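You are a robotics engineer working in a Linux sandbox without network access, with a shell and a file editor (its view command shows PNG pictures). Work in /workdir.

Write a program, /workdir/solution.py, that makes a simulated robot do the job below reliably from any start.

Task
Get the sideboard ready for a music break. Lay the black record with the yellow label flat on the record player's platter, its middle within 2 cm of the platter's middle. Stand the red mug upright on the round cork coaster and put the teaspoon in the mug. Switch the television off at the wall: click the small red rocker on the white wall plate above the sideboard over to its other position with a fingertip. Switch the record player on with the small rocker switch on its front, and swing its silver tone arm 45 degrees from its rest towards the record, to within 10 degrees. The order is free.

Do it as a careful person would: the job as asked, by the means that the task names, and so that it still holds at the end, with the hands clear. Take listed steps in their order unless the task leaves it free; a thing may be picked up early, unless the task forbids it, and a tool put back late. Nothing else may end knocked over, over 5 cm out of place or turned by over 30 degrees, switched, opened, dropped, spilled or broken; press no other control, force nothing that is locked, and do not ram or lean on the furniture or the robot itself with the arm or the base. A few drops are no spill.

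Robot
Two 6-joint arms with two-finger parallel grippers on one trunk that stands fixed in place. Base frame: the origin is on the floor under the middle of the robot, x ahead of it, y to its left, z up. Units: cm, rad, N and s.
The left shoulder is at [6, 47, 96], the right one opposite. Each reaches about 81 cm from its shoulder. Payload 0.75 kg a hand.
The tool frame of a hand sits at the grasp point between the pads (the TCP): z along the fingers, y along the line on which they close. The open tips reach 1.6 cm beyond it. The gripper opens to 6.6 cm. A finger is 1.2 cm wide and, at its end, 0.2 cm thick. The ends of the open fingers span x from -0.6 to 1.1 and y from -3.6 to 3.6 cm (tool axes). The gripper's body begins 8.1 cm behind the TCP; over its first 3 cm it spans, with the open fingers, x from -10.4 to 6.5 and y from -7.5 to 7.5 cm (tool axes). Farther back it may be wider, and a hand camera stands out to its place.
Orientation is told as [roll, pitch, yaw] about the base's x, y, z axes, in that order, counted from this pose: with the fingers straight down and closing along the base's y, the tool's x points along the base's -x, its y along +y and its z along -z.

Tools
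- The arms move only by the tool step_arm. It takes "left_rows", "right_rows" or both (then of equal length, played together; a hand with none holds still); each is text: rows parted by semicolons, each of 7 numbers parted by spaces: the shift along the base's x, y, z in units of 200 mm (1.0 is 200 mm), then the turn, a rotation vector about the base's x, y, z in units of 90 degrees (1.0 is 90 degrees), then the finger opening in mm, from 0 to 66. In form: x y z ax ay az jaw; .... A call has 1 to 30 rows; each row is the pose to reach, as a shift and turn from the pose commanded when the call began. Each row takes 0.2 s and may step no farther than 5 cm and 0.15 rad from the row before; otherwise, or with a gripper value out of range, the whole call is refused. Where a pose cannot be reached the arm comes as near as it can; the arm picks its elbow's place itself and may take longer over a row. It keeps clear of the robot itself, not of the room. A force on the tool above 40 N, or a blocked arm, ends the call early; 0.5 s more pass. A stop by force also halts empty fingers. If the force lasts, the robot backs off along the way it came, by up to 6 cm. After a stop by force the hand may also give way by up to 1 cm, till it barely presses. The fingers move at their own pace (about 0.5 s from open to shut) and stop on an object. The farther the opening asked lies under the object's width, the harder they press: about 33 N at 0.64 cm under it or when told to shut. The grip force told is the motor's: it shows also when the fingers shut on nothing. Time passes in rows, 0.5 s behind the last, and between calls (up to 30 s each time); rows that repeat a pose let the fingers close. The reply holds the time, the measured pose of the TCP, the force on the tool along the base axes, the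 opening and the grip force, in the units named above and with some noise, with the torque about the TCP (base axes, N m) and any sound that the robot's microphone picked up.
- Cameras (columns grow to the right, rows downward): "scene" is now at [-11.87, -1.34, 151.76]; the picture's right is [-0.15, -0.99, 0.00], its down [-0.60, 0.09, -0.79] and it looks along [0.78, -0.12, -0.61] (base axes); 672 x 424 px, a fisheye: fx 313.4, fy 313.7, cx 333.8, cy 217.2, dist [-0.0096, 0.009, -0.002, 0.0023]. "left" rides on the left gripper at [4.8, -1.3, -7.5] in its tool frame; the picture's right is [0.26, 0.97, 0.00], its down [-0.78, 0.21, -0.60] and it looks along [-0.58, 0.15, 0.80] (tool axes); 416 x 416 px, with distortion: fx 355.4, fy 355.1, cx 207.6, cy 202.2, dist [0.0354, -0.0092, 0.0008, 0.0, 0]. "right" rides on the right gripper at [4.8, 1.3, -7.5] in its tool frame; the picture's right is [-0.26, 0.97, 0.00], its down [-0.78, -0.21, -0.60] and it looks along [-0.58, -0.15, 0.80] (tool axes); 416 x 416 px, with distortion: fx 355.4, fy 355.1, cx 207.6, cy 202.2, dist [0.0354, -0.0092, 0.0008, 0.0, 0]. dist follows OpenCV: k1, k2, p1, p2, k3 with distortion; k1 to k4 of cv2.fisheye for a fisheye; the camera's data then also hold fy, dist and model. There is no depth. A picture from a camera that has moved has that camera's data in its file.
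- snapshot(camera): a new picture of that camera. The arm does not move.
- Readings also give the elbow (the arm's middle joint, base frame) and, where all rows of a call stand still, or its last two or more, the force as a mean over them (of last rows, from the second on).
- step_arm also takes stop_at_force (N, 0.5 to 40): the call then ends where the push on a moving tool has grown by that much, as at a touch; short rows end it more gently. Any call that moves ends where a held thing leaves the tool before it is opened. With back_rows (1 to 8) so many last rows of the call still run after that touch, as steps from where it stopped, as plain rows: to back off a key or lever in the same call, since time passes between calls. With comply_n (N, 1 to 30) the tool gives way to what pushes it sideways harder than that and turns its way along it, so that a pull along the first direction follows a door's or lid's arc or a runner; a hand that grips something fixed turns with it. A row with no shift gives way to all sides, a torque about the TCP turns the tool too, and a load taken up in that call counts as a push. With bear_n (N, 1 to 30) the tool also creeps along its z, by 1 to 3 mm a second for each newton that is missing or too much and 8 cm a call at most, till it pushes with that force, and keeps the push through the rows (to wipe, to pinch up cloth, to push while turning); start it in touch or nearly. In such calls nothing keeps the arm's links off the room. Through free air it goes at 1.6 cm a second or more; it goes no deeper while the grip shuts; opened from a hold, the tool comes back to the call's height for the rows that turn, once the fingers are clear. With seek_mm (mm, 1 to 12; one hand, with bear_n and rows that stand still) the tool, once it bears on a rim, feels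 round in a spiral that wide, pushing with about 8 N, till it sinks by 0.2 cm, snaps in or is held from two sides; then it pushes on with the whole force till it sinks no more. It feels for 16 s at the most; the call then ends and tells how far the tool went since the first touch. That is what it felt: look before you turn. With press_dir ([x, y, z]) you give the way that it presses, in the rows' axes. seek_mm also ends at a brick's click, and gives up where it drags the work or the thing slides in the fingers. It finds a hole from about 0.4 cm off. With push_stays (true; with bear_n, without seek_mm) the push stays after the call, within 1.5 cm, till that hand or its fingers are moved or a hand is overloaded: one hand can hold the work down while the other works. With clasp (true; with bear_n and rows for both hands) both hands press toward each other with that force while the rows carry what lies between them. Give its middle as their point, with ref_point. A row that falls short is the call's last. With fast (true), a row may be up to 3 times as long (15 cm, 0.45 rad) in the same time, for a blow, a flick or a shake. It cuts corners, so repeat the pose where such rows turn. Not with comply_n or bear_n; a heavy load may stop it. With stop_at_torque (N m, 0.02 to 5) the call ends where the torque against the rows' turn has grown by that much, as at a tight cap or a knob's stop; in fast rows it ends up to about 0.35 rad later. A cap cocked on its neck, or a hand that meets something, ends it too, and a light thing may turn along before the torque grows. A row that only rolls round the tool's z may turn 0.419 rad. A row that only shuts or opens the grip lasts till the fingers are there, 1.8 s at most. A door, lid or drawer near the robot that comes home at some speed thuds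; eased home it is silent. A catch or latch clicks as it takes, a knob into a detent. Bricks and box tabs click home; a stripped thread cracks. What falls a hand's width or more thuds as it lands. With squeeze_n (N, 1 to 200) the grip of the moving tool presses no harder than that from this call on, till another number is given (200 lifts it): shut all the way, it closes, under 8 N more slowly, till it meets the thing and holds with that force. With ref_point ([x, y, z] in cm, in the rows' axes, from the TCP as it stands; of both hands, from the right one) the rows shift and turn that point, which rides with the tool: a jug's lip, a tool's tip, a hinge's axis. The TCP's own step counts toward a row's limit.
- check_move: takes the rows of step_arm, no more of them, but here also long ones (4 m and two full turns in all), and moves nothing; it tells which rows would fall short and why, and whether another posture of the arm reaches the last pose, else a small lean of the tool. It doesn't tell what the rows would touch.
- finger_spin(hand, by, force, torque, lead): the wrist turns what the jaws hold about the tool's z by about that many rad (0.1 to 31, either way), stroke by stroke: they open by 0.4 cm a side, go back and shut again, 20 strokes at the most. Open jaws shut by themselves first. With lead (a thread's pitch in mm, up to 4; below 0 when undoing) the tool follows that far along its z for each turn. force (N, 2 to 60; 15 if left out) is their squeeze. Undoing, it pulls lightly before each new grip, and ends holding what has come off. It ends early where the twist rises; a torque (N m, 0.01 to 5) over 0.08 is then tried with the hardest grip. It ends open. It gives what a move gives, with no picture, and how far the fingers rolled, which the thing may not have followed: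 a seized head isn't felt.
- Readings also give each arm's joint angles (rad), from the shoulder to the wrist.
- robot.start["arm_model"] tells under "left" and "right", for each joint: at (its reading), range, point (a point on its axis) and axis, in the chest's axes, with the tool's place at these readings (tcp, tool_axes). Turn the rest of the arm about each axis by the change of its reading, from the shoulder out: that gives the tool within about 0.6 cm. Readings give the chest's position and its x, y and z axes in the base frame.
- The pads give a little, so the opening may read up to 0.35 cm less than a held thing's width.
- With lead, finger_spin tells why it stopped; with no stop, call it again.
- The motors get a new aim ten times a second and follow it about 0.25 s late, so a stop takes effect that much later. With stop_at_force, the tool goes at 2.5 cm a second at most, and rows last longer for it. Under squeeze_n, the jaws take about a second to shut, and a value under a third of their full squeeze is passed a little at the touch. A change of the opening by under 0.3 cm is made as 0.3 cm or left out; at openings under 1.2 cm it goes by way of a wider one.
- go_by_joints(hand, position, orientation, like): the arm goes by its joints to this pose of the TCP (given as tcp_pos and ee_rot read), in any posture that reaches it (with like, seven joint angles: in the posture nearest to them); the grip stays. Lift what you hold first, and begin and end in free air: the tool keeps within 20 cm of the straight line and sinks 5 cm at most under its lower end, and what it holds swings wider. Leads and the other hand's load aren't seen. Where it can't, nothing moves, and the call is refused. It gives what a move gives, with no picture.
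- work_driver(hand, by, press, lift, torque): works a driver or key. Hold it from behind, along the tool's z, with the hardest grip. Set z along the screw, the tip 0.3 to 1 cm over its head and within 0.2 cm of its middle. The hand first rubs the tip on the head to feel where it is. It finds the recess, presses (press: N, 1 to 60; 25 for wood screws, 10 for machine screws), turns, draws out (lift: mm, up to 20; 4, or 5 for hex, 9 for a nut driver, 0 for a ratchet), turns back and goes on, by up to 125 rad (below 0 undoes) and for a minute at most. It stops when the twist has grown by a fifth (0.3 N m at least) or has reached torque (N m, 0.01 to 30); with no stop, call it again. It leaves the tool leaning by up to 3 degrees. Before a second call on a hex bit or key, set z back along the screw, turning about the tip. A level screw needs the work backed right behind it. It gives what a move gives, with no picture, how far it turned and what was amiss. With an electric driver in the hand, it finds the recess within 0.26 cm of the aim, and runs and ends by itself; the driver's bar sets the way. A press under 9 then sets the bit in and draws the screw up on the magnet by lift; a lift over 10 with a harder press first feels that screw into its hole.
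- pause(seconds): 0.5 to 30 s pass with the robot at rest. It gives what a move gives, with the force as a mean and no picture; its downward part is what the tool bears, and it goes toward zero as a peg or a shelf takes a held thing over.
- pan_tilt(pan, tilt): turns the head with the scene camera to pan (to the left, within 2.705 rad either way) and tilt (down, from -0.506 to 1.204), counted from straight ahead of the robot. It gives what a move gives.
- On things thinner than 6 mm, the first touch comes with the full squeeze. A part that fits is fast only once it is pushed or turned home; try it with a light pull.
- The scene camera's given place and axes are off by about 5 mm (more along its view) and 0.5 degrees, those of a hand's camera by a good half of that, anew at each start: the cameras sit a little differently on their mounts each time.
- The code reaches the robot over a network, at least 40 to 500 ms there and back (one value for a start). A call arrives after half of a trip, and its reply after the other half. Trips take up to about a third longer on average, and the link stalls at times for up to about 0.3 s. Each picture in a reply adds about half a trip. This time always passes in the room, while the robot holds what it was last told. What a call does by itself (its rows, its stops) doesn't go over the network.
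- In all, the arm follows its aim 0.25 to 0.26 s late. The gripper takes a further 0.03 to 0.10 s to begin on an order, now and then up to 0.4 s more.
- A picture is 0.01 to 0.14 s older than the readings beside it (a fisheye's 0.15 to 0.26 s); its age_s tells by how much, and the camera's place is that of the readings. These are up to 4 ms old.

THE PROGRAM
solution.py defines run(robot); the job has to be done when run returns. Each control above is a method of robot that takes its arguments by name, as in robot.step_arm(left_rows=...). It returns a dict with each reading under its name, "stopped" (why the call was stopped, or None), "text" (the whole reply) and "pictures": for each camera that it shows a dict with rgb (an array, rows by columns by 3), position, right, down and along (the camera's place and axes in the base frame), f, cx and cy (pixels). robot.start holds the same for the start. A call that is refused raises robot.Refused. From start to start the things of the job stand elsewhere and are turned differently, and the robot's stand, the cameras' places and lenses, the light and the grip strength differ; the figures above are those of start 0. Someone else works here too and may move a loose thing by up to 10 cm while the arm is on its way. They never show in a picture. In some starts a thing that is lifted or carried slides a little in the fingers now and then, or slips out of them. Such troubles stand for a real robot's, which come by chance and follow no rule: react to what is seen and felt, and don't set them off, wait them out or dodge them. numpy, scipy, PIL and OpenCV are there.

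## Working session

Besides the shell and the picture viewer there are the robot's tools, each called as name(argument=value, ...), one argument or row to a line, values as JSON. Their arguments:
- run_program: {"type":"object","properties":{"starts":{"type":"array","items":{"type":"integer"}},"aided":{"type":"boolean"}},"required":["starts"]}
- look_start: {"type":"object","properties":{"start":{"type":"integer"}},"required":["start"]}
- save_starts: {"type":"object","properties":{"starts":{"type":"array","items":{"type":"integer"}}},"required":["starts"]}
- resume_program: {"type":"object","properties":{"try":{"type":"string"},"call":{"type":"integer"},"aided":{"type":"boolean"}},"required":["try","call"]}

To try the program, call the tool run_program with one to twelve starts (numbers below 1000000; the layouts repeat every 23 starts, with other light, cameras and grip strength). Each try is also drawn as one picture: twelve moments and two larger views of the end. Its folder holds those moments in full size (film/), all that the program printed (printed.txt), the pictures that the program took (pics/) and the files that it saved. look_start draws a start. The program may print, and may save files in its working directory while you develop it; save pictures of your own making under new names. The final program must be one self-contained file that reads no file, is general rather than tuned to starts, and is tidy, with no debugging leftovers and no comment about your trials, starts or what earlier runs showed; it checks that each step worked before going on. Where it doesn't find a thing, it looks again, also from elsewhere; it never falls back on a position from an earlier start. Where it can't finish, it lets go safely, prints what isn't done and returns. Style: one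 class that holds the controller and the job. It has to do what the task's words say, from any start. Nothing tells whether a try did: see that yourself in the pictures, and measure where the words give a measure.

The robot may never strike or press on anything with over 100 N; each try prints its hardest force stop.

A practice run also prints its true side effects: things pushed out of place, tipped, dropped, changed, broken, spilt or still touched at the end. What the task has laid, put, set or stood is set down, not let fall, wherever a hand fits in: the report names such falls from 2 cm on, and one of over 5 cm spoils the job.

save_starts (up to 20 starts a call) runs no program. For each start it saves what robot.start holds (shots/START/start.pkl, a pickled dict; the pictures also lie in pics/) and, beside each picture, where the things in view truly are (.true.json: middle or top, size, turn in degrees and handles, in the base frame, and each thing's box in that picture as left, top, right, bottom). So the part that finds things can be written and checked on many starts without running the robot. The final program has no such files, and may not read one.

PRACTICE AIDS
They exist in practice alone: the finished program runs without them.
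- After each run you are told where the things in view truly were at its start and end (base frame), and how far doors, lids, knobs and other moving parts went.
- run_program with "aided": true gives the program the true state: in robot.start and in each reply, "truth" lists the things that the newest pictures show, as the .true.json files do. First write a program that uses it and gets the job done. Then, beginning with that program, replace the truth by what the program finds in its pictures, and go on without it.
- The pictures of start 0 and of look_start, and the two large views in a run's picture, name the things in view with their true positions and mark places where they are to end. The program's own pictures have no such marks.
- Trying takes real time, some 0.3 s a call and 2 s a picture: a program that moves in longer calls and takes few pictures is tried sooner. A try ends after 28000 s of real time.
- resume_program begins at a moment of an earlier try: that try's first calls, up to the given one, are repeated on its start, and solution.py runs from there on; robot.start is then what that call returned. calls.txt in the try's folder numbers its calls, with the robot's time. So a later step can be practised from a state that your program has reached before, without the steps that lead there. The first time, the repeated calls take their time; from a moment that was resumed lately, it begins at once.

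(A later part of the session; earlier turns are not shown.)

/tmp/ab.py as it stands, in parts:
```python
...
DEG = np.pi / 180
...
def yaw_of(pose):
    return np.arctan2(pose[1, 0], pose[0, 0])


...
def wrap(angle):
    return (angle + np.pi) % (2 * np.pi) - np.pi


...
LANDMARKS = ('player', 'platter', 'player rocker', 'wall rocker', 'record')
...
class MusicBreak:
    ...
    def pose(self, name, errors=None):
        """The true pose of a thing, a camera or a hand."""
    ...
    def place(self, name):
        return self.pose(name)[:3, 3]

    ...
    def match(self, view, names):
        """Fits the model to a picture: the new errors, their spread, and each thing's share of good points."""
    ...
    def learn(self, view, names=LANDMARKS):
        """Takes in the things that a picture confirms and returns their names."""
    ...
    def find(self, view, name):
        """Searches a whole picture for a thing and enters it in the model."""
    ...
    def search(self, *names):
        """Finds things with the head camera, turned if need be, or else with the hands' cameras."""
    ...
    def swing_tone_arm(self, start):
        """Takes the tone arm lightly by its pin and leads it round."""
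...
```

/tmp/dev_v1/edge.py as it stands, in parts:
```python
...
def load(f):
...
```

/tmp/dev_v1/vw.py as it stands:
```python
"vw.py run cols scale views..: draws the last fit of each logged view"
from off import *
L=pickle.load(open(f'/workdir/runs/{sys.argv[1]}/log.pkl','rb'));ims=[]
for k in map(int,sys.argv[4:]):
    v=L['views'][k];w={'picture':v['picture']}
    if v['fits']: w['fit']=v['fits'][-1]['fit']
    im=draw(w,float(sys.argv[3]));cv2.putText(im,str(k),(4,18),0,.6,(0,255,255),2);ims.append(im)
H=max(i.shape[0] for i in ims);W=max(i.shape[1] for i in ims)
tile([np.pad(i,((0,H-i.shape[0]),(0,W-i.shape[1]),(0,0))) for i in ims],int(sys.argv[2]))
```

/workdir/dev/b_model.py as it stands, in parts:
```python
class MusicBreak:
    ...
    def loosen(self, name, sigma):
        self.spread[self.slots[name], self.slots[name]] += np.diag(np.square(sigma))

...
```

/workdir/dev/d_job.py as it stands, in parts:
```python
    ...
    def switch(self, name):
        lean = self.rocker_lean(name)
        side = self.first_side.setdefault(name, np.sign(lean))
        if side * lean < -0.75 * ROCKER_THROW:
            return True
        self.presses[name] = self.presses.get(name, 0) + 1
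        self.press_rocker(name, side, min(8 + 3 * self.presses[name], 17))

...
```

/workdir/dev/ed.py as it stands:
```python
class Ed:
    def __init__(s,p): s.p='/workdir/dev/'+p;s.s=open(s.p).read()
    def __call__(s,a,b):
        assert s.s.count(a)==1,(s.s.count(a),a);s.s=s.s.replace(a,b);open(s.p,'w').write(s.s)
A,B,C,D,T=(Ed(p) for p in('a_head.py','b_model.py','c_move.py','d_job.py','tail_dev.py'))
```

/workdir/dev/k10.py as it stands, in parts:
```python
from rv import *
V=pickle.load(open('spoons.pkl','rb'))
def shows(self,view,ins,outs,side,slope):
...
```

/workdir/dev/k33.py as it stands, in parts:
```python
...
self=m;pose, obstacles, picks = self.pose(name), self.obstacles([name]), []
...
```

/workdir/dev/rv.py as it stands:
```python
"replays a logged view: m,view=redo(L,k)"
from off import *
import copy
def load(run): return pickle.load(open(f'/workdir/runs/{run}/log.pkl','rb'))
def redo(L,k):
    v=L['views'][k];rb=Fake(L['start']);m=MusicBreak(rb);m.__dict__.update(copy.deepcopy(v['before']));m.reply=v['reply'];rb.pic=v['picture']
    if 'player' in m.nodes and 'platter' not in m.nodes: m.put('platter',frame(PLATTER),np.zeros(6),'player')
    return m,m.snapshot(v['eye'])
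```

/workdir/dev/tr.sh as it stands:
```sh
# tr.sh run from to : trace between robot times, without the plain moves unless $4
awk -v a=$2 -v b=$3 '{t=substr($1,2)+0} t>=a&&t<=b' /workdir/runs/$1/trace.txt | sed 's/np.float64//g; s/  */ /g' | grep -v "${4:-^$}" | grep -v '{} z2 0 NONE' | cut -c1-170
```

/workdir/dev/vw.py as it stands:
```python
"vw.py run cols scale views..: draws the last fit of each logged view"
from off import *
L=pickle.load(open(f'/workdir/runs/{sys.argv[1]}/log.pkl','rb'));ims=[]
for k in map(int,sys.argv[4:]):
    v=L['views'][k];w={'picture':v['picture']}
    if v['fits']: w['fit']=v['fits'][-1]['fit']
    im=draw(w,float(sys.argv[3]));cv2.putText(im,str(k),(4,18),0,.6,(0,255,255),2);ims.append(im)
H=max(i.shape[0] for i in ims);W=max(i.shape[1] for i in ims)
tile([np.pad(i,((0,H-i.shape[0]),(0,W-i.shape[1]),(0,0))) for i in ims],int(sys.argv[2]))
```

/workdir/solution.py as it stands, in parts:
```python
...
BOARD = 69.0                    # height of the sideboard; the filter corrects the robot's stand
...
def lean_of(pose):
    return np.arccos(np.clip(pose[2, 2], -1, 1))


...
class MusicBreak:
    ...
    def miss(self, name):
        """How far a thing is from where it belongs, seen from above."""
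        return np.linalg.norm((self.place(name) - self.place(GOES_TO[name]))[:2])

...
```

```bash
cd /workdir/dev; export OMP_NUM_THREADS=1 OPENBLAS_NUM_THREADS=1; python3 - <<'E'
import pickle
L=pickle.load(open('/workdir/runs/019_start237/log.pkl','rb'))
for k in (96,97,105,106): e=L['log'][k];print(e[0],{a:(b[:60] if isinstance(b,str) else b) for a,b in e[1].items()},e[2]['t'],e[2]['left_grasp_force'],e[2]['left_ee_rot'],e[2]['text'][:150].replace('\n',' | '),[(t['now'],t['handles']) for t in e[2].get('truth',[]) if t['name']=='tone arm'])
E
python3 - <<'E'
import re,glob
for p in sorted(glob.glob('/workdir/runs/01[789]*/trace.txt')):
    s=open(p).read()
    for g in re.finditer(r'>> swing_tone_arm(.*?)>> tone_arm_angle',s,re.S):
        w=re.findall(r'\[(\d+)\].*jaw ([\d.]+)',g[1]);k=next((i for i,x in enumerate(w) if float(x[1])<2.5),None)
        print(p[22:26],int(w[k][0])-int(w[k-1][0]),w[k][1],w[k+1][1],end=' | ')
E
sh tr.sh 019_start240 270 290 'glide err'; sh tr.sh 019_start241 165 225 'glide err\|step'
```

```text
step_arm {'left_rows': '-0.01272 0.00910 -0.06423 0.00033 0.00150 0.00084 30.00000; '} 261.7 0.1 [-0.014, -0.508, -0.79] t: 261.7 | left_tcp_pos: [50.78, 0.81, 79.67] | left_ee_rot: [-0.014, -0.508, -0.79] | left_ft_force: [0.0, -1.1, 5.0] | left_ft_torque: [0.24, 0.28, -0.01] | l [(-0.0, [[50.4, 0.0, 79.3]])]
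step_arm {'left_rows': '0.00000 0.00000 0.00000 0.00000 0.00000 0.00000 0.00000', 'squeeze_n': 12} 267.6 9.8 [-0.022, -0.517, -0.768] t: 267.6 | left_tcp_pos: [51.03, 0.83, 79.83] | left_ee_rot: [-0.022, -0.517, -0.768] | left_ft_force: [6.0, -7.0, 8.0] | left_mean force: [-2.03, 2.14, 7.16] [(-0.0, [[50.4, 0.0, 79.3]])]
step_arm {'left_rows': '-0.01705 0.01847 -0.06663 0.00847 0.00690 0.00125 30.00000; '} 283.7 0.5 [-0.014, -0.507, -0.789] t: 283.7 | left_tcp_pos: [50.7, 1.61, 79.93] | left_ee_rot: [-0.014, -0.507, -0.789] | left_ft_force: [-2.9, 1.7, 6.7] | left_ft_torque: [0.01, 0.14, -0.03] | l [(1.8, [[50.4, 0.5, 79.3]])]
step_arm {'left_rows': '0.00000 0.00000 0.00000 0.00000 0.00000 0.00000 0.00000', 'squeeze_n': 12} 286.2 24.7 [-0.012, -0.504, -0.789] t: 286.2 | left_tcp_pos: [50.57, 1.51, 79.93] | left_ee_rot: [-0.012, -0.504, -0.789] | left_ft_force: [-6.2, 5.5, 6.0] | left_mean force: [-6.05, 4.79, 6.7] |  [(2.1, [[50.4, 0.6, 79.3]])]
t118 3 0.77 0.74 | t202 2 0.76 0.76 | t212 3 0.73 0.72 | t213 2 0.74 0.74 | t214 2 0.74 0.71 | t215 2 0.76 0.76 | t216 3 0.73 0.71 | t217 4 0.76 0.76 | t218 2 0.76 0.76 | t219 2 0.76 0.76 | t220 2 0.76 0.73 | t232 3 0.74 0.72 | t217 3 0.74 0.71 | t221 3 0.74 0.72 | t222 2 0.74 0.7 | t223 2 0.74 0.73 | t224 3 0.76 0.74 | t226 3 0.73 0.7 | t227 2 0.75 0.75 | t228 3 0.78 0.74 | t229 3 0.77 0.77 | t230 2 0.74 0.72 | t231 2 0.72 0.72 | t234 2 0.75 0.75 | t223 2 0.75 0.74 | t228 3 0.78 0.74 | t231 3 0.72 0.76 | t234 2 0.73 0.72 | t235 2 0.75 0.73 | t236 2 0.74 0.7 | t237 6 2.29 2.57 | t237 2 0.74 0.71 | t238 2 0.74 0.74 | t239 2 0.74 0.74 | t240 3 0.76 0.74 | t241 1 0.75 0.75 | t242 3 0.73 0.0 | [276] 115 step r [38.15 0.05 72.08] jaw 0.0 F [-0.8, -1.1, 0.8] stopped in row 30 (right hand): the force on the tool changed by as much as was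 asked; the commanded pose 
[277] 116 step r [35.19 -0.26 71.98] jaw 0.0 F [6.2, 16.6, -11.8] 
[278] 117 step r [34.19 -0.27 76.18] jaw 0.0 F [6.8, 16.2, -10.6] 
[280] 118 step r [34.03 -0.35 76.14] jaw 6.61 F [4.5, 14.3, -9.5] 
[280] >> rocker_lean player rocker
[281] 119 go_b r [34.05 -2.09 79.15] jaw 6.61 F [4.6, 14.7, -8.7] 
[283] 120 go_b r [34.09 -6.89 79.86] jaw 6.61 F [7.0, 9.2, -11.8] 
[283] view 48 right {'record': 0.52} z2 18 ok
[283] match {'player rocker': (0.2)}
[283] match {'player rocker': (0.3103448275862069)}
[283] match {'player rocker': (0.4230769230769231)}
[283] match {'player rocker': (0.32142857142857145)}
[283] !! RuntimeError('cannot make out how the player rocker stands')
[283] >> rocker_lean player rocker
[286] 121 go_b r [ 51.36 -38.43 97.65] jaw 6.61 F [0.9, 1.3, -9.5] 
[288] 122 go_b r [ 30.12 -56.64 111.63] jaw 6.61 F [3.5, -0.3, -5.2] 
[290] 123 go_b l [ 51.57 42.66 113.71] jaw 6.61 F [-13.3, 3.8, -5.6] 
[166] 68 go_b r [ 59.08 -14.47 97.08] jaw 6.6 F [-1.4, -0.1, -9.0] 
[166] view 30 right {'mug': 0.84} z2 4 ok
[166] find 30 mug True score 0.19 [ 65.28 -13.3 69.6 ] 0
[166] turn 30 red 15.0 0.33
[166] view 30 right {'coaster': 0.0} z2 0 NONE
[166] view 30 right {'coaster': 0.02} z2 0 NONE
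[166] view 30 right {'coaster': 0.06} z2 1 NONE
[166] find 30 coaster False score 0.13
[166] << stand_mug True
[166] >> put_spoon_in
[166] >> inspect mug
[168] 69 go_b r [ 59.47 -16.63 96.94] jaw 6.6 F [20.9, 12.0, 0.4] 
[168] view 31 right {'mug': 0.84} z2 5 ok
[168] find 31 mug True score 0.21 [ 65.49 -13.28 69.6 ] 0
[168] turn 31 red 15.0 0.33
[168] >> inspect spoon
[171] 70 go_b r [ 40.7 -23.71 89.81] jaw 6.6 F [13.0, 8.1, -3.3] 
[171] view 32 right {'spoon': 0.77} z2 1 ok
[171] find 32 spoon True score 0.75 [ 38.41 -26.49 69. ] -56
[171] >> pick spoon right
[180] 71 go_b r [ 34.88 -21.16 75.21] jaw 6.6 F [-6.8, -9.9, 7.0] 
[180] view 33 right {'spoon': 0.38} z2 1 NONE
[180] !! RuntimeError('the spoon is no longer where it was')
[180] >> put_spoon_in
[180] >> inspect mug
[183] 72 go_b r [ 54.67 0.31 114.74] jaw 6.6 F [1.3, 1.5, -3.4] 
[186] 73 go_b r [ 59.64 -11.2 96.77] jaw 6.6 F [-20.2, -15.6, -5.7] 
[186] view 34 right {'mug': 0.79} z2 3 ok
[186] find 34 mug True score 0.21 [ 65.49 -13.53 69.6 ] 0
[186] turn 34 red 15.0 0.35
[186] >> inspect spoon
[189] 74 go_b r [ 37.41 -21.59 89.65] jaw 6.6 F [11.0, 10.6, -2.2] 
[189] view 35 right {'spoon': 0.8} z2 1 ok
[189] find 35 spoon True score 0.70 [ 38.49 -26.64 69. ] -56
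[189] >> pick spoon right
[200] 75 go_b r [39.07 -5.72 87.22] jaw 6.6 F [-8.9, -9.3, 6.2] 
[203] 76 go_b r [ 34.9 -21.33 75.15] jaw 6.6 F [-7.7, -10.5, 4.9] 
[203] view 36 right {'spoon': 0.41} z2 2 NONE
[203] !! RuntimeError('the spoon is no longer where it was')
[203] >> put_spoon_in
[203] >> inspect mug
[206] 77 go_b r [ 49.23 -0.81 122.42] jaw 6.6 F [0.5, 3.1, -4.1] 
[209] 78 go_b r [ 59.41 -10.8 96.65] jaw 6.6 F [-24.0, -23.0, -5.2] 
[209] view 37 right {'mug': 0.8} z2 1 ok
[209] find 37 mug True score 0.18 [ 65.6 -13.6 69.6] 0
[209] turn 37 red 15.0 0.31
[209] >> inspect spoon
[212] 79 go_b r [ 37.85 -12.34 84.71] jaw 6.6 F [11.7, 17.8, -5.4] 
[212] view 38 right {'spoon': 0.49} z2 1 NONE
[212] view 38 right {'spoon': 0.3} z2 1 NONE
[212] view 38 right {'spoon': 0.33} z2 1 NONE
[212] find 38 spoon False score 0.30
[212] >> search spoon
[215] 80 pan_ r [ 37.73 -12.48 84.74] jaw 6.6 F [8.7, 13.2, -4.9] 
[218] 81 go_b r [ 60.05 -31.99 119.54] jaw 6.6 F [16.4, 5.7, -4.0] 
[220] 82 go_b r [ 30.02 -57.11 111.32] jaw 6.6 F [10.5, -3.4, 7.9] 
[220] view 39 scene {'player': 0.95, 'player rocker': 1.0, 'wall rocker': 1.0, 'record': 0.77} z2 1 ok
[220] find 39 spoon True score 0.37 [ 39. -27. 69.] -60
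[224] 83 go_b r [ 35.52 -29.83 89.71] jaw 6.6 F [-11.5, -5.5, 0.1] 
[224] view 40 right {'spoon': 0.82} z2 1 ok
[224] find 40 spoon True score 0.79 [ 38.39 -26.72 69. ] -56
[224] >> pick spoon right
```

```bash
cd /workdir/dev; export OMP_NUM_THREADS=1 OPENBLAS_NUM_THREADS=1; sh tr.sh 019_start241 224 250 'glide err\|step' | head -12; sh tr.sh 019_start242 150 262 'glide err\|step\|go_b'; python3 vw.py 019_start241 3 1.1 32 33 36 38 41 42
```

```text
[224] 83 go_b r [ 35.52 -29.83 89.71] jaw 6.6 F [-11.5, -5.5, 0.1] 
[224] view 40 right {'spoon': 0.82} z2 1 ok
[224] find 40 spoon True score 0.79 [ 38.39 -26.72 69. ] -56
[224] >> pick spoon right
[234] 84 go_b r [ 34.72 -21.43 75.18] jaw 6.6 F [-6.9, -10.9, 5.3] 
[234] view 41 right {'spoon': 0.89} z2 2 ok
[237] >> in_sight right spoon
[237] view 42 right {'spoon': 0.84} z2 0 ok
[237] << in_sight True
[242] >> holds right
[242] >> in_sight right spoon
[242] view 43 right {'spoon': 0.92} z2 0 ok
[150] view 26 right {'mug': 0.88} z2 2 ok
[150] find 26 mug True score 0.35 [ 57.75 -19.54 69.6 ] 0
[150] turn 26 red 210.0 0.26
[150] view 26 right {'coaster': 0.07} z2 1 NONE
[150] view 26 right {'coaster': 0.05} z2 0 NONE
[150] view 26 right {'coaster': 0.0} z2 0 NONE
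[150] find 26 coaster False score 0.14
[150] << stand_mug True
[150] >> put_spoon_in
[150] >> inspect mug
[154] view 27 right {'mug': 0.88} z2 2 ok
[154] find 27 mug True score 0.38 [ 57.92 -19.59 69.6 ] 0
[154] turn 27 red 210.0 0.47
[154] >> inspect spoon
[156] view 28 right {'spoon': 0.76} z2 2 ok
[156] find 28 spoon True score 0.89 [ 44.69 -20.63 69. ] 172
[156] >> set_aside spoon
[163] view 29 scene {'player': 1.0, 'player rocker': 1.0, 'wall rocker': 1.0, 'record': 0.85} z2 1 ok
[163] >> pick spoon right
[177] view 30 right {'spoon': 0.66} z2 1 ok
[183] >> in_sight right spoon
[183] view 31 right {'spoon': 0.67} z2 2 ok
[183] << in_sight True
[190] >> holds right
[190] >> in_sight right spoon
[190] view 32 right {'spoon': 0.79} z2 1 ok
[190] << in_sight True
[190] << holds True
[190] >> set_down spoon free spot right
[207] >> spoon_has_slid right
[207] << spoon_has_slid False
[207] >> holds right
[207] >> in_sight right spoon
[207] view 34 right {'spoon': 0.47} z2 0 NONE
[207] << in_sight True
[207] << holds True
[207] view 35 scene {'player': 0.94, 'player rocker': 1.0, 'wall rocker': 1.0, 'record': 0.83} z2 1 ok
[221] >> put_spoon_in
[221] >> inspect mug
[224] view 36 right {'mug': 0.98} z2 0 ok
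[224] find 36 mug True score 0.35 [ 57.85 -19.62 69.6 ] 0
[224] turn 36 red 210.0 0.31
[224] >> inspect spoon
[227] view 37 right {'spoon': 0.76} z2 1 ok
[227] find 37 spoon True score 0.98 [ 40.97 -11.47 69. ] 0
[227] >> pick spoon right
[240] view 38 right {'spoon': 0.05} z2 3 NONE
[240] !! RuntimeError('the spoon is no longer where it was')
[240] >> put_spoon_in
[240] >> inspect mug
[243] view 39 right {'mug': 0.87} z2 2 ok
[243] find 39 mug True score 0.35 [ 58.07 -19.59 69.6 ] 0
[243] turn 39 red 210.0 0.41
[243] >> inspect spoon
[246] view 40 right {'spoon': 0.83} z2 0 ok
[246] find 40 spoon True score 0.71 [ 47.11 -12.95 69. ] 0
[246] >> pick spoon right
[258] view 41 right {'spoon': 0.77} z2 0 ok
[262] >> in_sight right spoon
[262] view 42 right {'spoon': 0.69} z2 0 ok
[262] << in_sight True
```

View /workdir/dev/s.png

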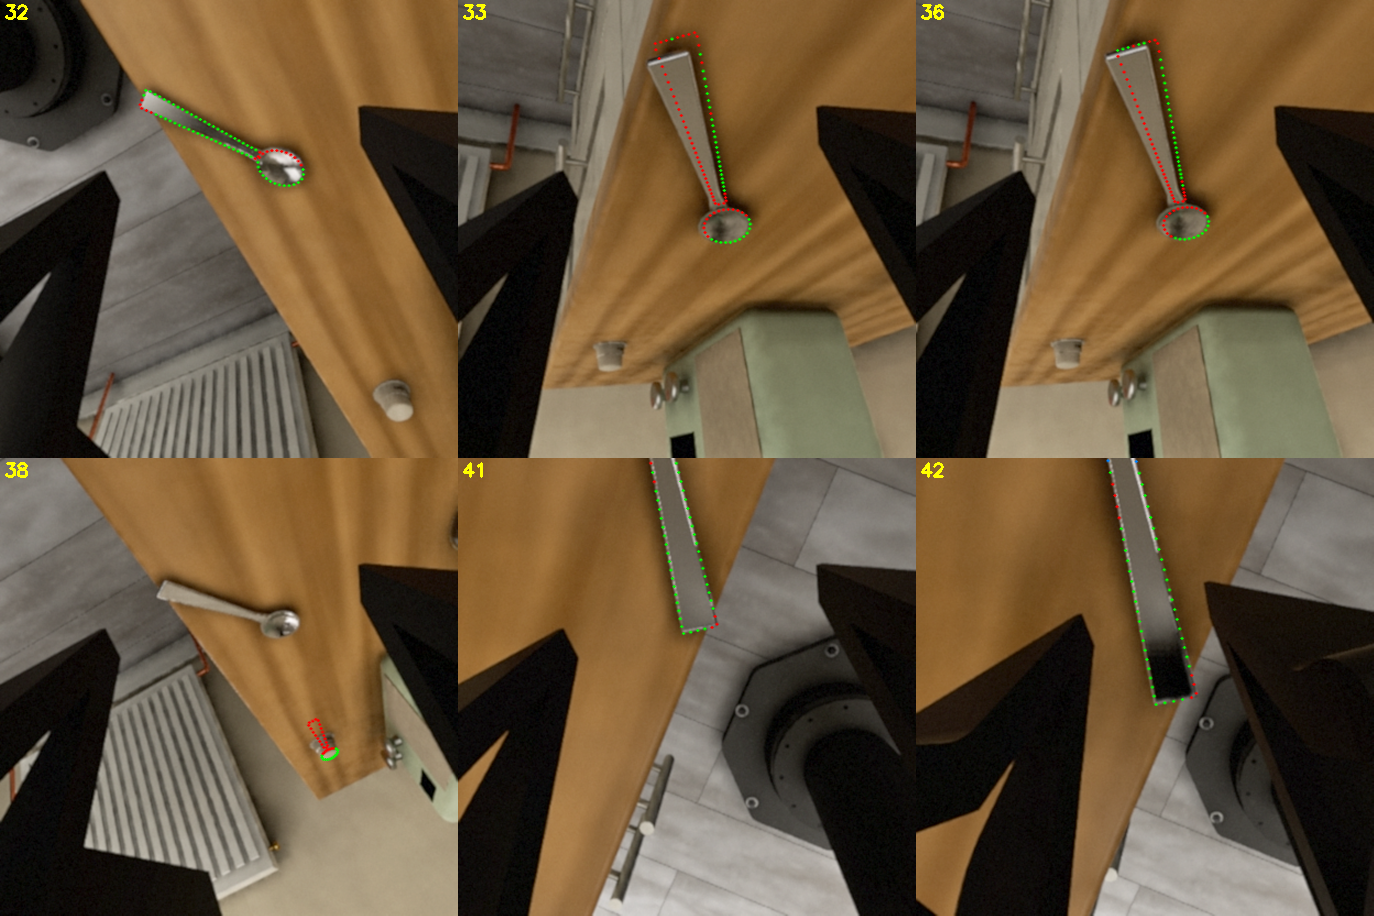

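```bash
cd /workdir/dev; export OMP_NUM_THREADS=1 OPENBLAS_NUM_THREADS=1; cat > s9.py <<'E'
"collects the hand views of the lying or just lifted spoon"
from rv import *
import re,os
out=[]
for run in sorted(os.path.basename(p) for a in sys.argv[1:] for p in glob.glob(f'/workdir/runs/{a}*')):
    L=load(run);call=0;stage=None;seen=set()
    for l in open(f'/workdir/runs/{run}/trace.txt'):
        g=re.match(r'\[\d+\]\s+(\d+) (step|go_b|pan_)',l)
        if g: call=int(g[1])
        g=re.search(r'>> (pick|set_down|inspect|in_sight \w+|holds \w+) ?(\w*)',l)
        if g:
            if g[1] in('pick','inspect'): stage=g[1] if g[2]=='spoon' else None
            elif g[1]=='set_down': stage=None
            elif stage and g[1].startswith('holds'): stage='held'
            elif stage=='pick': stage='near'
        g=re.search(r"view (\d+) (right|left) (\{.*spoon.*\})",l)
        if g and stage and int(g[1]) not in seen:
            T=[t for t in L['log'][call-1][2].get('truth',[]) if t['name']=='teaspoon'];k=int(g[1]);seen.add(k)
            out.append(dict(run=run,k=k,stage=stage,T=T[0] if T else None,L=dict(start=L['start'],views={k:L['views'][k]})))
pickle.dump(out,open('spoons.pkl','wb'));print(len(out))
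E
python3 s9.py 017 018 019; cat > s10.py <<'E'
from rv import *
D=pickle.load(open('spoons.pkl','rb'));R={}
def cues(rgb):
    r,g,b=np.moveaxis(rgb,-1,0)
    return {'old':None,'log15':np.log((b+15)/(r+15)),'log15*.6':.6*np.log((b+15)/(r+15)),'log35':np.log((b+35)/(r+35))}
for d in D:
    row=[]
    for name in('old','log15','log15*.6','log35'):
        m,v=redo(d['L'],d['k']);c=cues(v['rgb'])[name]
        if c is not None: v['cues']['metal']=c.astype(np.float32)
        v['shares']={}
        if d['stage']=='inspect': ok=m.find(v,'spoon')
        else: ok='spoon' in m.learn(v,(*LANDMARKS,'spoon'))
        sh=v['shares'].get('spoon',0);e=np.nan;a=np.nan
        if ok and d['T']:
            e=np.linalg.norm(m.place('spoon')[:2]-d['T']['centre'][:2]);a=abs(wrap(yaw_of(m.pose('spoon'))-(d['T']['yaw']+90)*DEG))/DEG
        row.append((ok,sh,e,a));R.setdefault((d['stage'],name),[]).append((ok,sh,e,a))
    if len({r[0] for r in row})>1: print(d['run'],d['k'],d['stage'],*['%d %.2f %.1f |'%r[:3] for r in row])
for k,v in sorted(R.items()):
    v=np.array(v,float);ok=v[:,0]>0;print(k,len(v),'ok',ok.sum(),'share p10/50',np.percentile(v[ok,1],[10,50]).round(2),'err 50/90/max',np.nanpercentile(v[:,2],[50,90,100]).round(2),'yaw',np.nanpercentile(v[:,3],[50,90,100]).round(1))
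E
time python3 s10.py
```

```text
183
017_start220 24 inspect 0 0.28 nan | 1 0.62 0.3 | 1 0.62 0.3 | 1 0.62 0.3 |
019_start241 33 pick 0 0.38 nan | 1 0.73 0.5 | 1 0.74 0.5 | 1 0.72 0.5 |
019_start241 36 pick 0 0.41 nan | 1 0.72 0.5 | 1 0.72 0.5 | 1 0.73 0.6 |
019_start241 38 inspect 0 0.33 nan | 1 0.75 0.1 | 1 0.75 0.1 | 1 0.73 0.1 |
('held', 'log15') 38 ok 38 share p10/50 [0.9  0.96] err 50/90/max [0.53 0.9  1.23] yaw [0.4 0.9 1.3]
('held', 'log15*.6') 38 ok 38 share p10/50 [0.89 0.95] err 50/90/max [0.53 0.9  1.23] yaw [0.3 0.9 1.3]
('held', 'log35') 38 ok 38 share p10/50 [0.88 0.96] err 50/90/max [0.53 0.9  1.23] yaw [0.4 0.9 1.2]
('held', 'old') 38 ok 38 share p10/50 [0.88 0.96] err 50/90/max [0.53 0.91 1.19] yaw [0.4 0.9 1. ]
('inspect', 'log15') 78 ok 44 share p10/50 [0.7  0.77] err 50/90/max [0.49 0.95 1.4 ] yaw [0.6 1.2 1.8]
('inspect', 'log15*.6') 78 ok 44 share p10/50 [0.69 0.77] err 50/90/max [0.49 0.94 1.4 ] yaw [0.5 1.2 1.8]
('inspect', 'log35') 78 ok 44 share p10/50 [0.69 0.77] err 50/90/max [0.48 0.95 1.38] yaw [0.5 1.2 1.5]
('inspect', 'old') 78 ok 42 share p10/50 [0.73 0.77] err 50/90/max [0.47 0.96 1.33] yaw [0.4 0.8 1.4]
('near', 'log15') 25 ok 25 share p10/50 [0.68 0.73] err 50/90/max [0.52 1.11 1.43] yaw [0.2 0.8 1.4]
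('near', 'log15*.6') 25 ok 25 share p10/50 [0.67 0.73] err 50/90/max [0.52 1.11 1.42] yaw [0.2 0.8 1.4]
('near', 'log35') 25 ok 25 share p10/50 [0.7  0.76] err 50/90/max [0.52 1.11 1.41] yaw [0.2 0.8 1.4]
('near', 'old') 25 ok 25 share p10/50 [0.63 0.76] err 50/90/max [0.53 1.07 1.37] yaw [0.2 0.7 1.6]
('pick', 'log15') 42 ok 41 share p10/50 [0.68 0.74] err 50/90/max [0.55 0.86 1.6 ] yaw [0.3 0.8 1. ]
('pick', 'log15*.6') 42 ok 41 share p10/50 [0.68 0.74] err 50/90/max [0.55 0.86 1.6 ] yaw [0.2 0.8 1. ]
('pick', 'log35') 42 ok 41 share p10/50 [0.69 0.75] err 50/90/max [0.55 0.86 1.54] yaw [0.3 0.8 1.1]
('pick', 'old') 42 ok 39 share p10/50 [0.71 0.77] err 50/90/max [0.62 0.96 1.32] yaw [0.3 0.8 1.4]
real	8m37.558s
user	8m35.657s
sys	0m1.500s
```

```bash
cd /workdir/dev; export OMP_NUM_THREADS=1 OPENBLAS_NUM_THREADS=1; grep -n "metal" a_head.py b_model.py | cut -c1-150; cat build.sh; ls tail_*; python3 vw.py 019_start240 3 1.1 47 48 49
```

```text
a_head.py:230:                              block([2.8], (-0.27, 0.27), (0, 0.25))]), 'metal'),
a_head.py:231:              part(np.vstack([ring(1, 0.6) * (1.85, 1.25, 1), [[0, 0, 0]]]) + (4.7, 0, 0), 'metal')],
a_head.py:249:        'metal': (-1, 0, 1)}
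a_head.py:261:        ('metal', 0.3, spots(lambda x, y: (abs(x + 1.9) < 4.6) & (abs(y) < 0.3)), 1),
a_head.py:262:        ('metal', 0.5, spots(lambda x, y: np.hypot((x - 4.7) / 1.8, y / 1.2) < 1), 1),
a_head.py:420:               'yellow': (yellowness > 0.13) & (light > 0.9), 'metal': np.clip(-yellowness / 0.16 - 0.15, 0, 1) * (redness < 0.03)}
cd /workdir/dev; cat a_head.py b_model.py c_move.py d_job.py tail_${1:-dev}.py > ../solution.py; python -m py_compile ../solution.py
tail_dev.py
tail_t.py
```

View /workdir/dev/s.png

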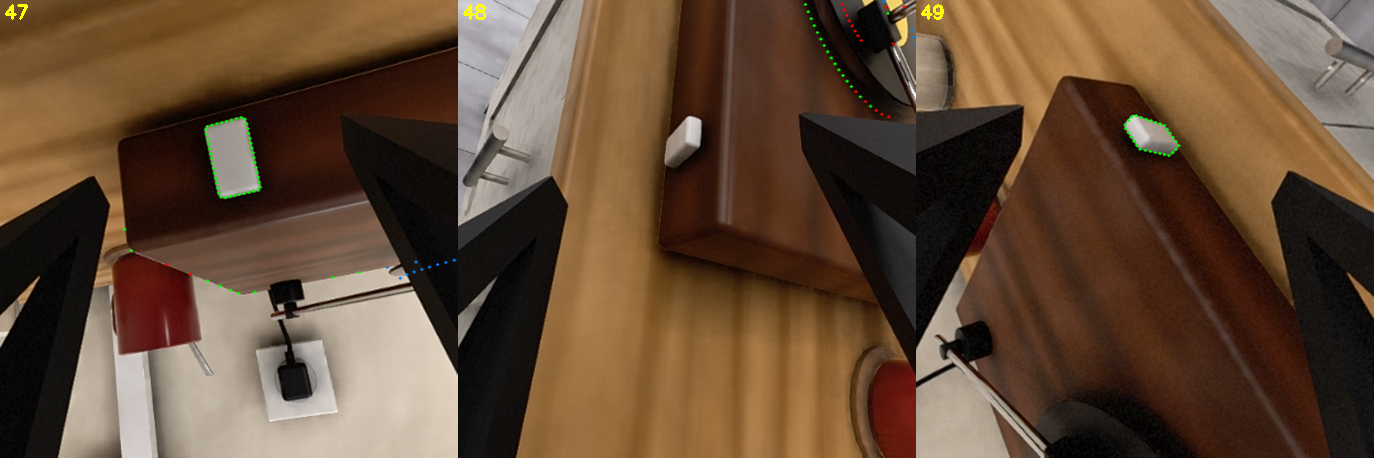

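```bash
cd /workdir/dev; export OMP_NUM_THREADS=1 OPENBLAS_NUM_THREADS=1; cat > e42.py <<'E'
from ed import *
A("""'not red': (-1.3, 1.5, 0),
        'metal': (-1, 0, 1)}""","""'not red': (-1.3, 1.5, 0)}""")
B("""        view = {'eye': eye, 'camera'""","""        cues['metal'] = np.log((rgb[..., 2] + 35) / (rgb[..., 0] + 35))     # a ratio, which shadows leave alone
        view = {'eye': eye, 'camera'""")
D("""    def switch(self, name):
        lean""","""    def switch(self, name):
        if 'player rocker' in self.presses:     # the record may be turning
            self.loosen('record', [1, 1, 0, 0, 0, 0])
        lean""")
E
python3 e42.py; printf '\n\ndef run(robot):\n    MusicBreak(robot).work()\n' > tail_final.py
cat > build.sh <<'E'
cd /workdir/dev
if [ "$1" = final ]; then
  cat a_head.py b_model.py c_move.py d_job.py tail_final.py | grep -v "view\['fit'\]\|view\['shares'\]\|setdefault('scores'" > ../solution.py
else cat a_head.py b_model.py c_move.py d_job.py tail_${1:-dev}.py > ../solution.py; fi
python -m py_compile ../solution.py
E
sh build.sh final; cp ../solution.py final_v1.py; tail -8 ../solution.py; grep -n -B3 -A3 '^class MusicBreak' ../solution.py; awk 'length>125{print FILENAME":"FNR": "length}' ../solution.py; python3 - <<'E'
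import re,ast
s=open('/workdir/solution.py').read();t=ast.parse(s)
names=set()
for n in ast.walk(t):
    if isinstance(n,ast.FunctionDef): names.add(n.name)
for n in t.body:
    if isinstance(n,ast.Assign):
        for x in ast.walk(n):
            if isinstance(x,ast.Name) and isinstance(x.ctx,ast.Store): names.add(x.id)
print([n for n in names if len(re.findall(r'\b'+n+r'\b',s))<2])
print([a for a in set(re.findall(r'self\.(\w+)',s)) if len(re.findall(r'\b'+a+r'\b',s))<2])
print(re.findall(r'truth|open\(|pickle|start \d+|trial',s))
E
```

```text
        self.see_through(lambda: bool(self.survey()))
        for text, trouble in undone.items():
            if trouble:
                print(f'Not done: {text} ({trouble}).')


def run(robot):
    MusicBreak(robot).work()
467-    return offset, (best == inner) & (peak > 0.07) & (before > 0) & (after > 0)
468-
469-
470:class MusicBreak:
471-    """The controller and the job."""
472-
473-    def __init__(self, robot):
../solution.py:419: 131
../solution.py:882: 128
['lean_of', 'run', '__init__']
[]
[]
```

```bash
cd /workdir/dev; export OMP_NUM_THREADS=1 OPENBLAS_NUM_THREADS=1; cat > e43.py <<'E'
from ed import *
A("""def lean_of(pose):
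    return np.arccos(np.clip(pose[2, 2], -1, 1))


""","")
A("""(light > 0.9), 'metal': np.clip(""","""(light > 0.9),
               'metal': np.clip(""")
D("""        if name == 'record' and self.place(name)[2] > BOARD + 3 and self.miss('record') > 25:
""","""        if name == 'record' and self.place(name)[2] > BOARD + 3 and ('platter' not in self.nodes or self.miss(name) > 25):
""")
D("except (RuntimeError, self.robot.Refused) as error:","except Exception as error:          # whatever it is, the hands have to be freed")
E
python3 e43.py; sh build.sh final; sed -n 876,880p ../solution.py; awk 'length>125{print FILENAME":"FNR": "$0}' ../solution.py; ls ../runs/019_start242 ../runs/019_start242/film; ls ../runs/019_start242/pics | tail -5; tail -3 ../runs/019_start242/calls.txt | cut -c1-200
```

```text
            pose = self.tool_at(hand, end)[2]
            pose[:3, 3] += rise * UP + inward * unit((SHOULDER[hand] - pose[:3, 3]) * (1, 1, 0))
            stops.append(self.joints_for(hand, pose, end))
        stops += [(a + b) / 2 - (0, 0.15, 0, 0, 0, 0) for a, b in zip(stops[2:6], stops[6:]) if a is not None and b is not None]
        for share, rise in itertools.product((0.25, 0.5, 0.75), (2, 8)):
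../solution.py:879:         stops += [(a + b) / 2 - (0, 0.15, 0, 0, 0, 0) for a, b in zip(stops[2:6], stops[6:]) if a is not None and b is not None]
../runs/019_start242:
calls.txt
film
film.png
log.pkl
pics
printed.txt
solution.py
trace.txt

../runs/019_start242/film:
00_0s.png
01_14s.png
02_43s.png
03_70s.png
04_88s.png
05_112s.png
06_156s.png
07_199s.png
08_238s.png
09_297s.png
10_372s.png
11_428s.png
221_right.png
235_left.json
235_left.png
237_scene.json
237_scene.png
201 422.6 s snapshot
202 427.5 s go_by_joints
203 428.0 s snapshot
```

```bash
cd /workdir/dev; python3 - <<'E'
from ed import *
C("""        stops += [(a + b) / 2 - (0, 0.15, 0, 0, 0, 0) for a, b in zip(stops[2:6], stops[6:]) if a is not None and b is not None]
""","""        stops += [(a + b) / 2 - (0, 0.15, 0, 0, 0, 0) for a, b in zip(stops[2:6], stops[6:])
                  if a is not None and b is not None]
""")
E
sh build.sh final; cp ../solution.py final_v1.py; md5sum ../solution.py; wc -l ../solution.py
```

```text
e433efcdfa25fe6606ac7687188e2cbf  ../solution.py
1612 ../solution.py
```

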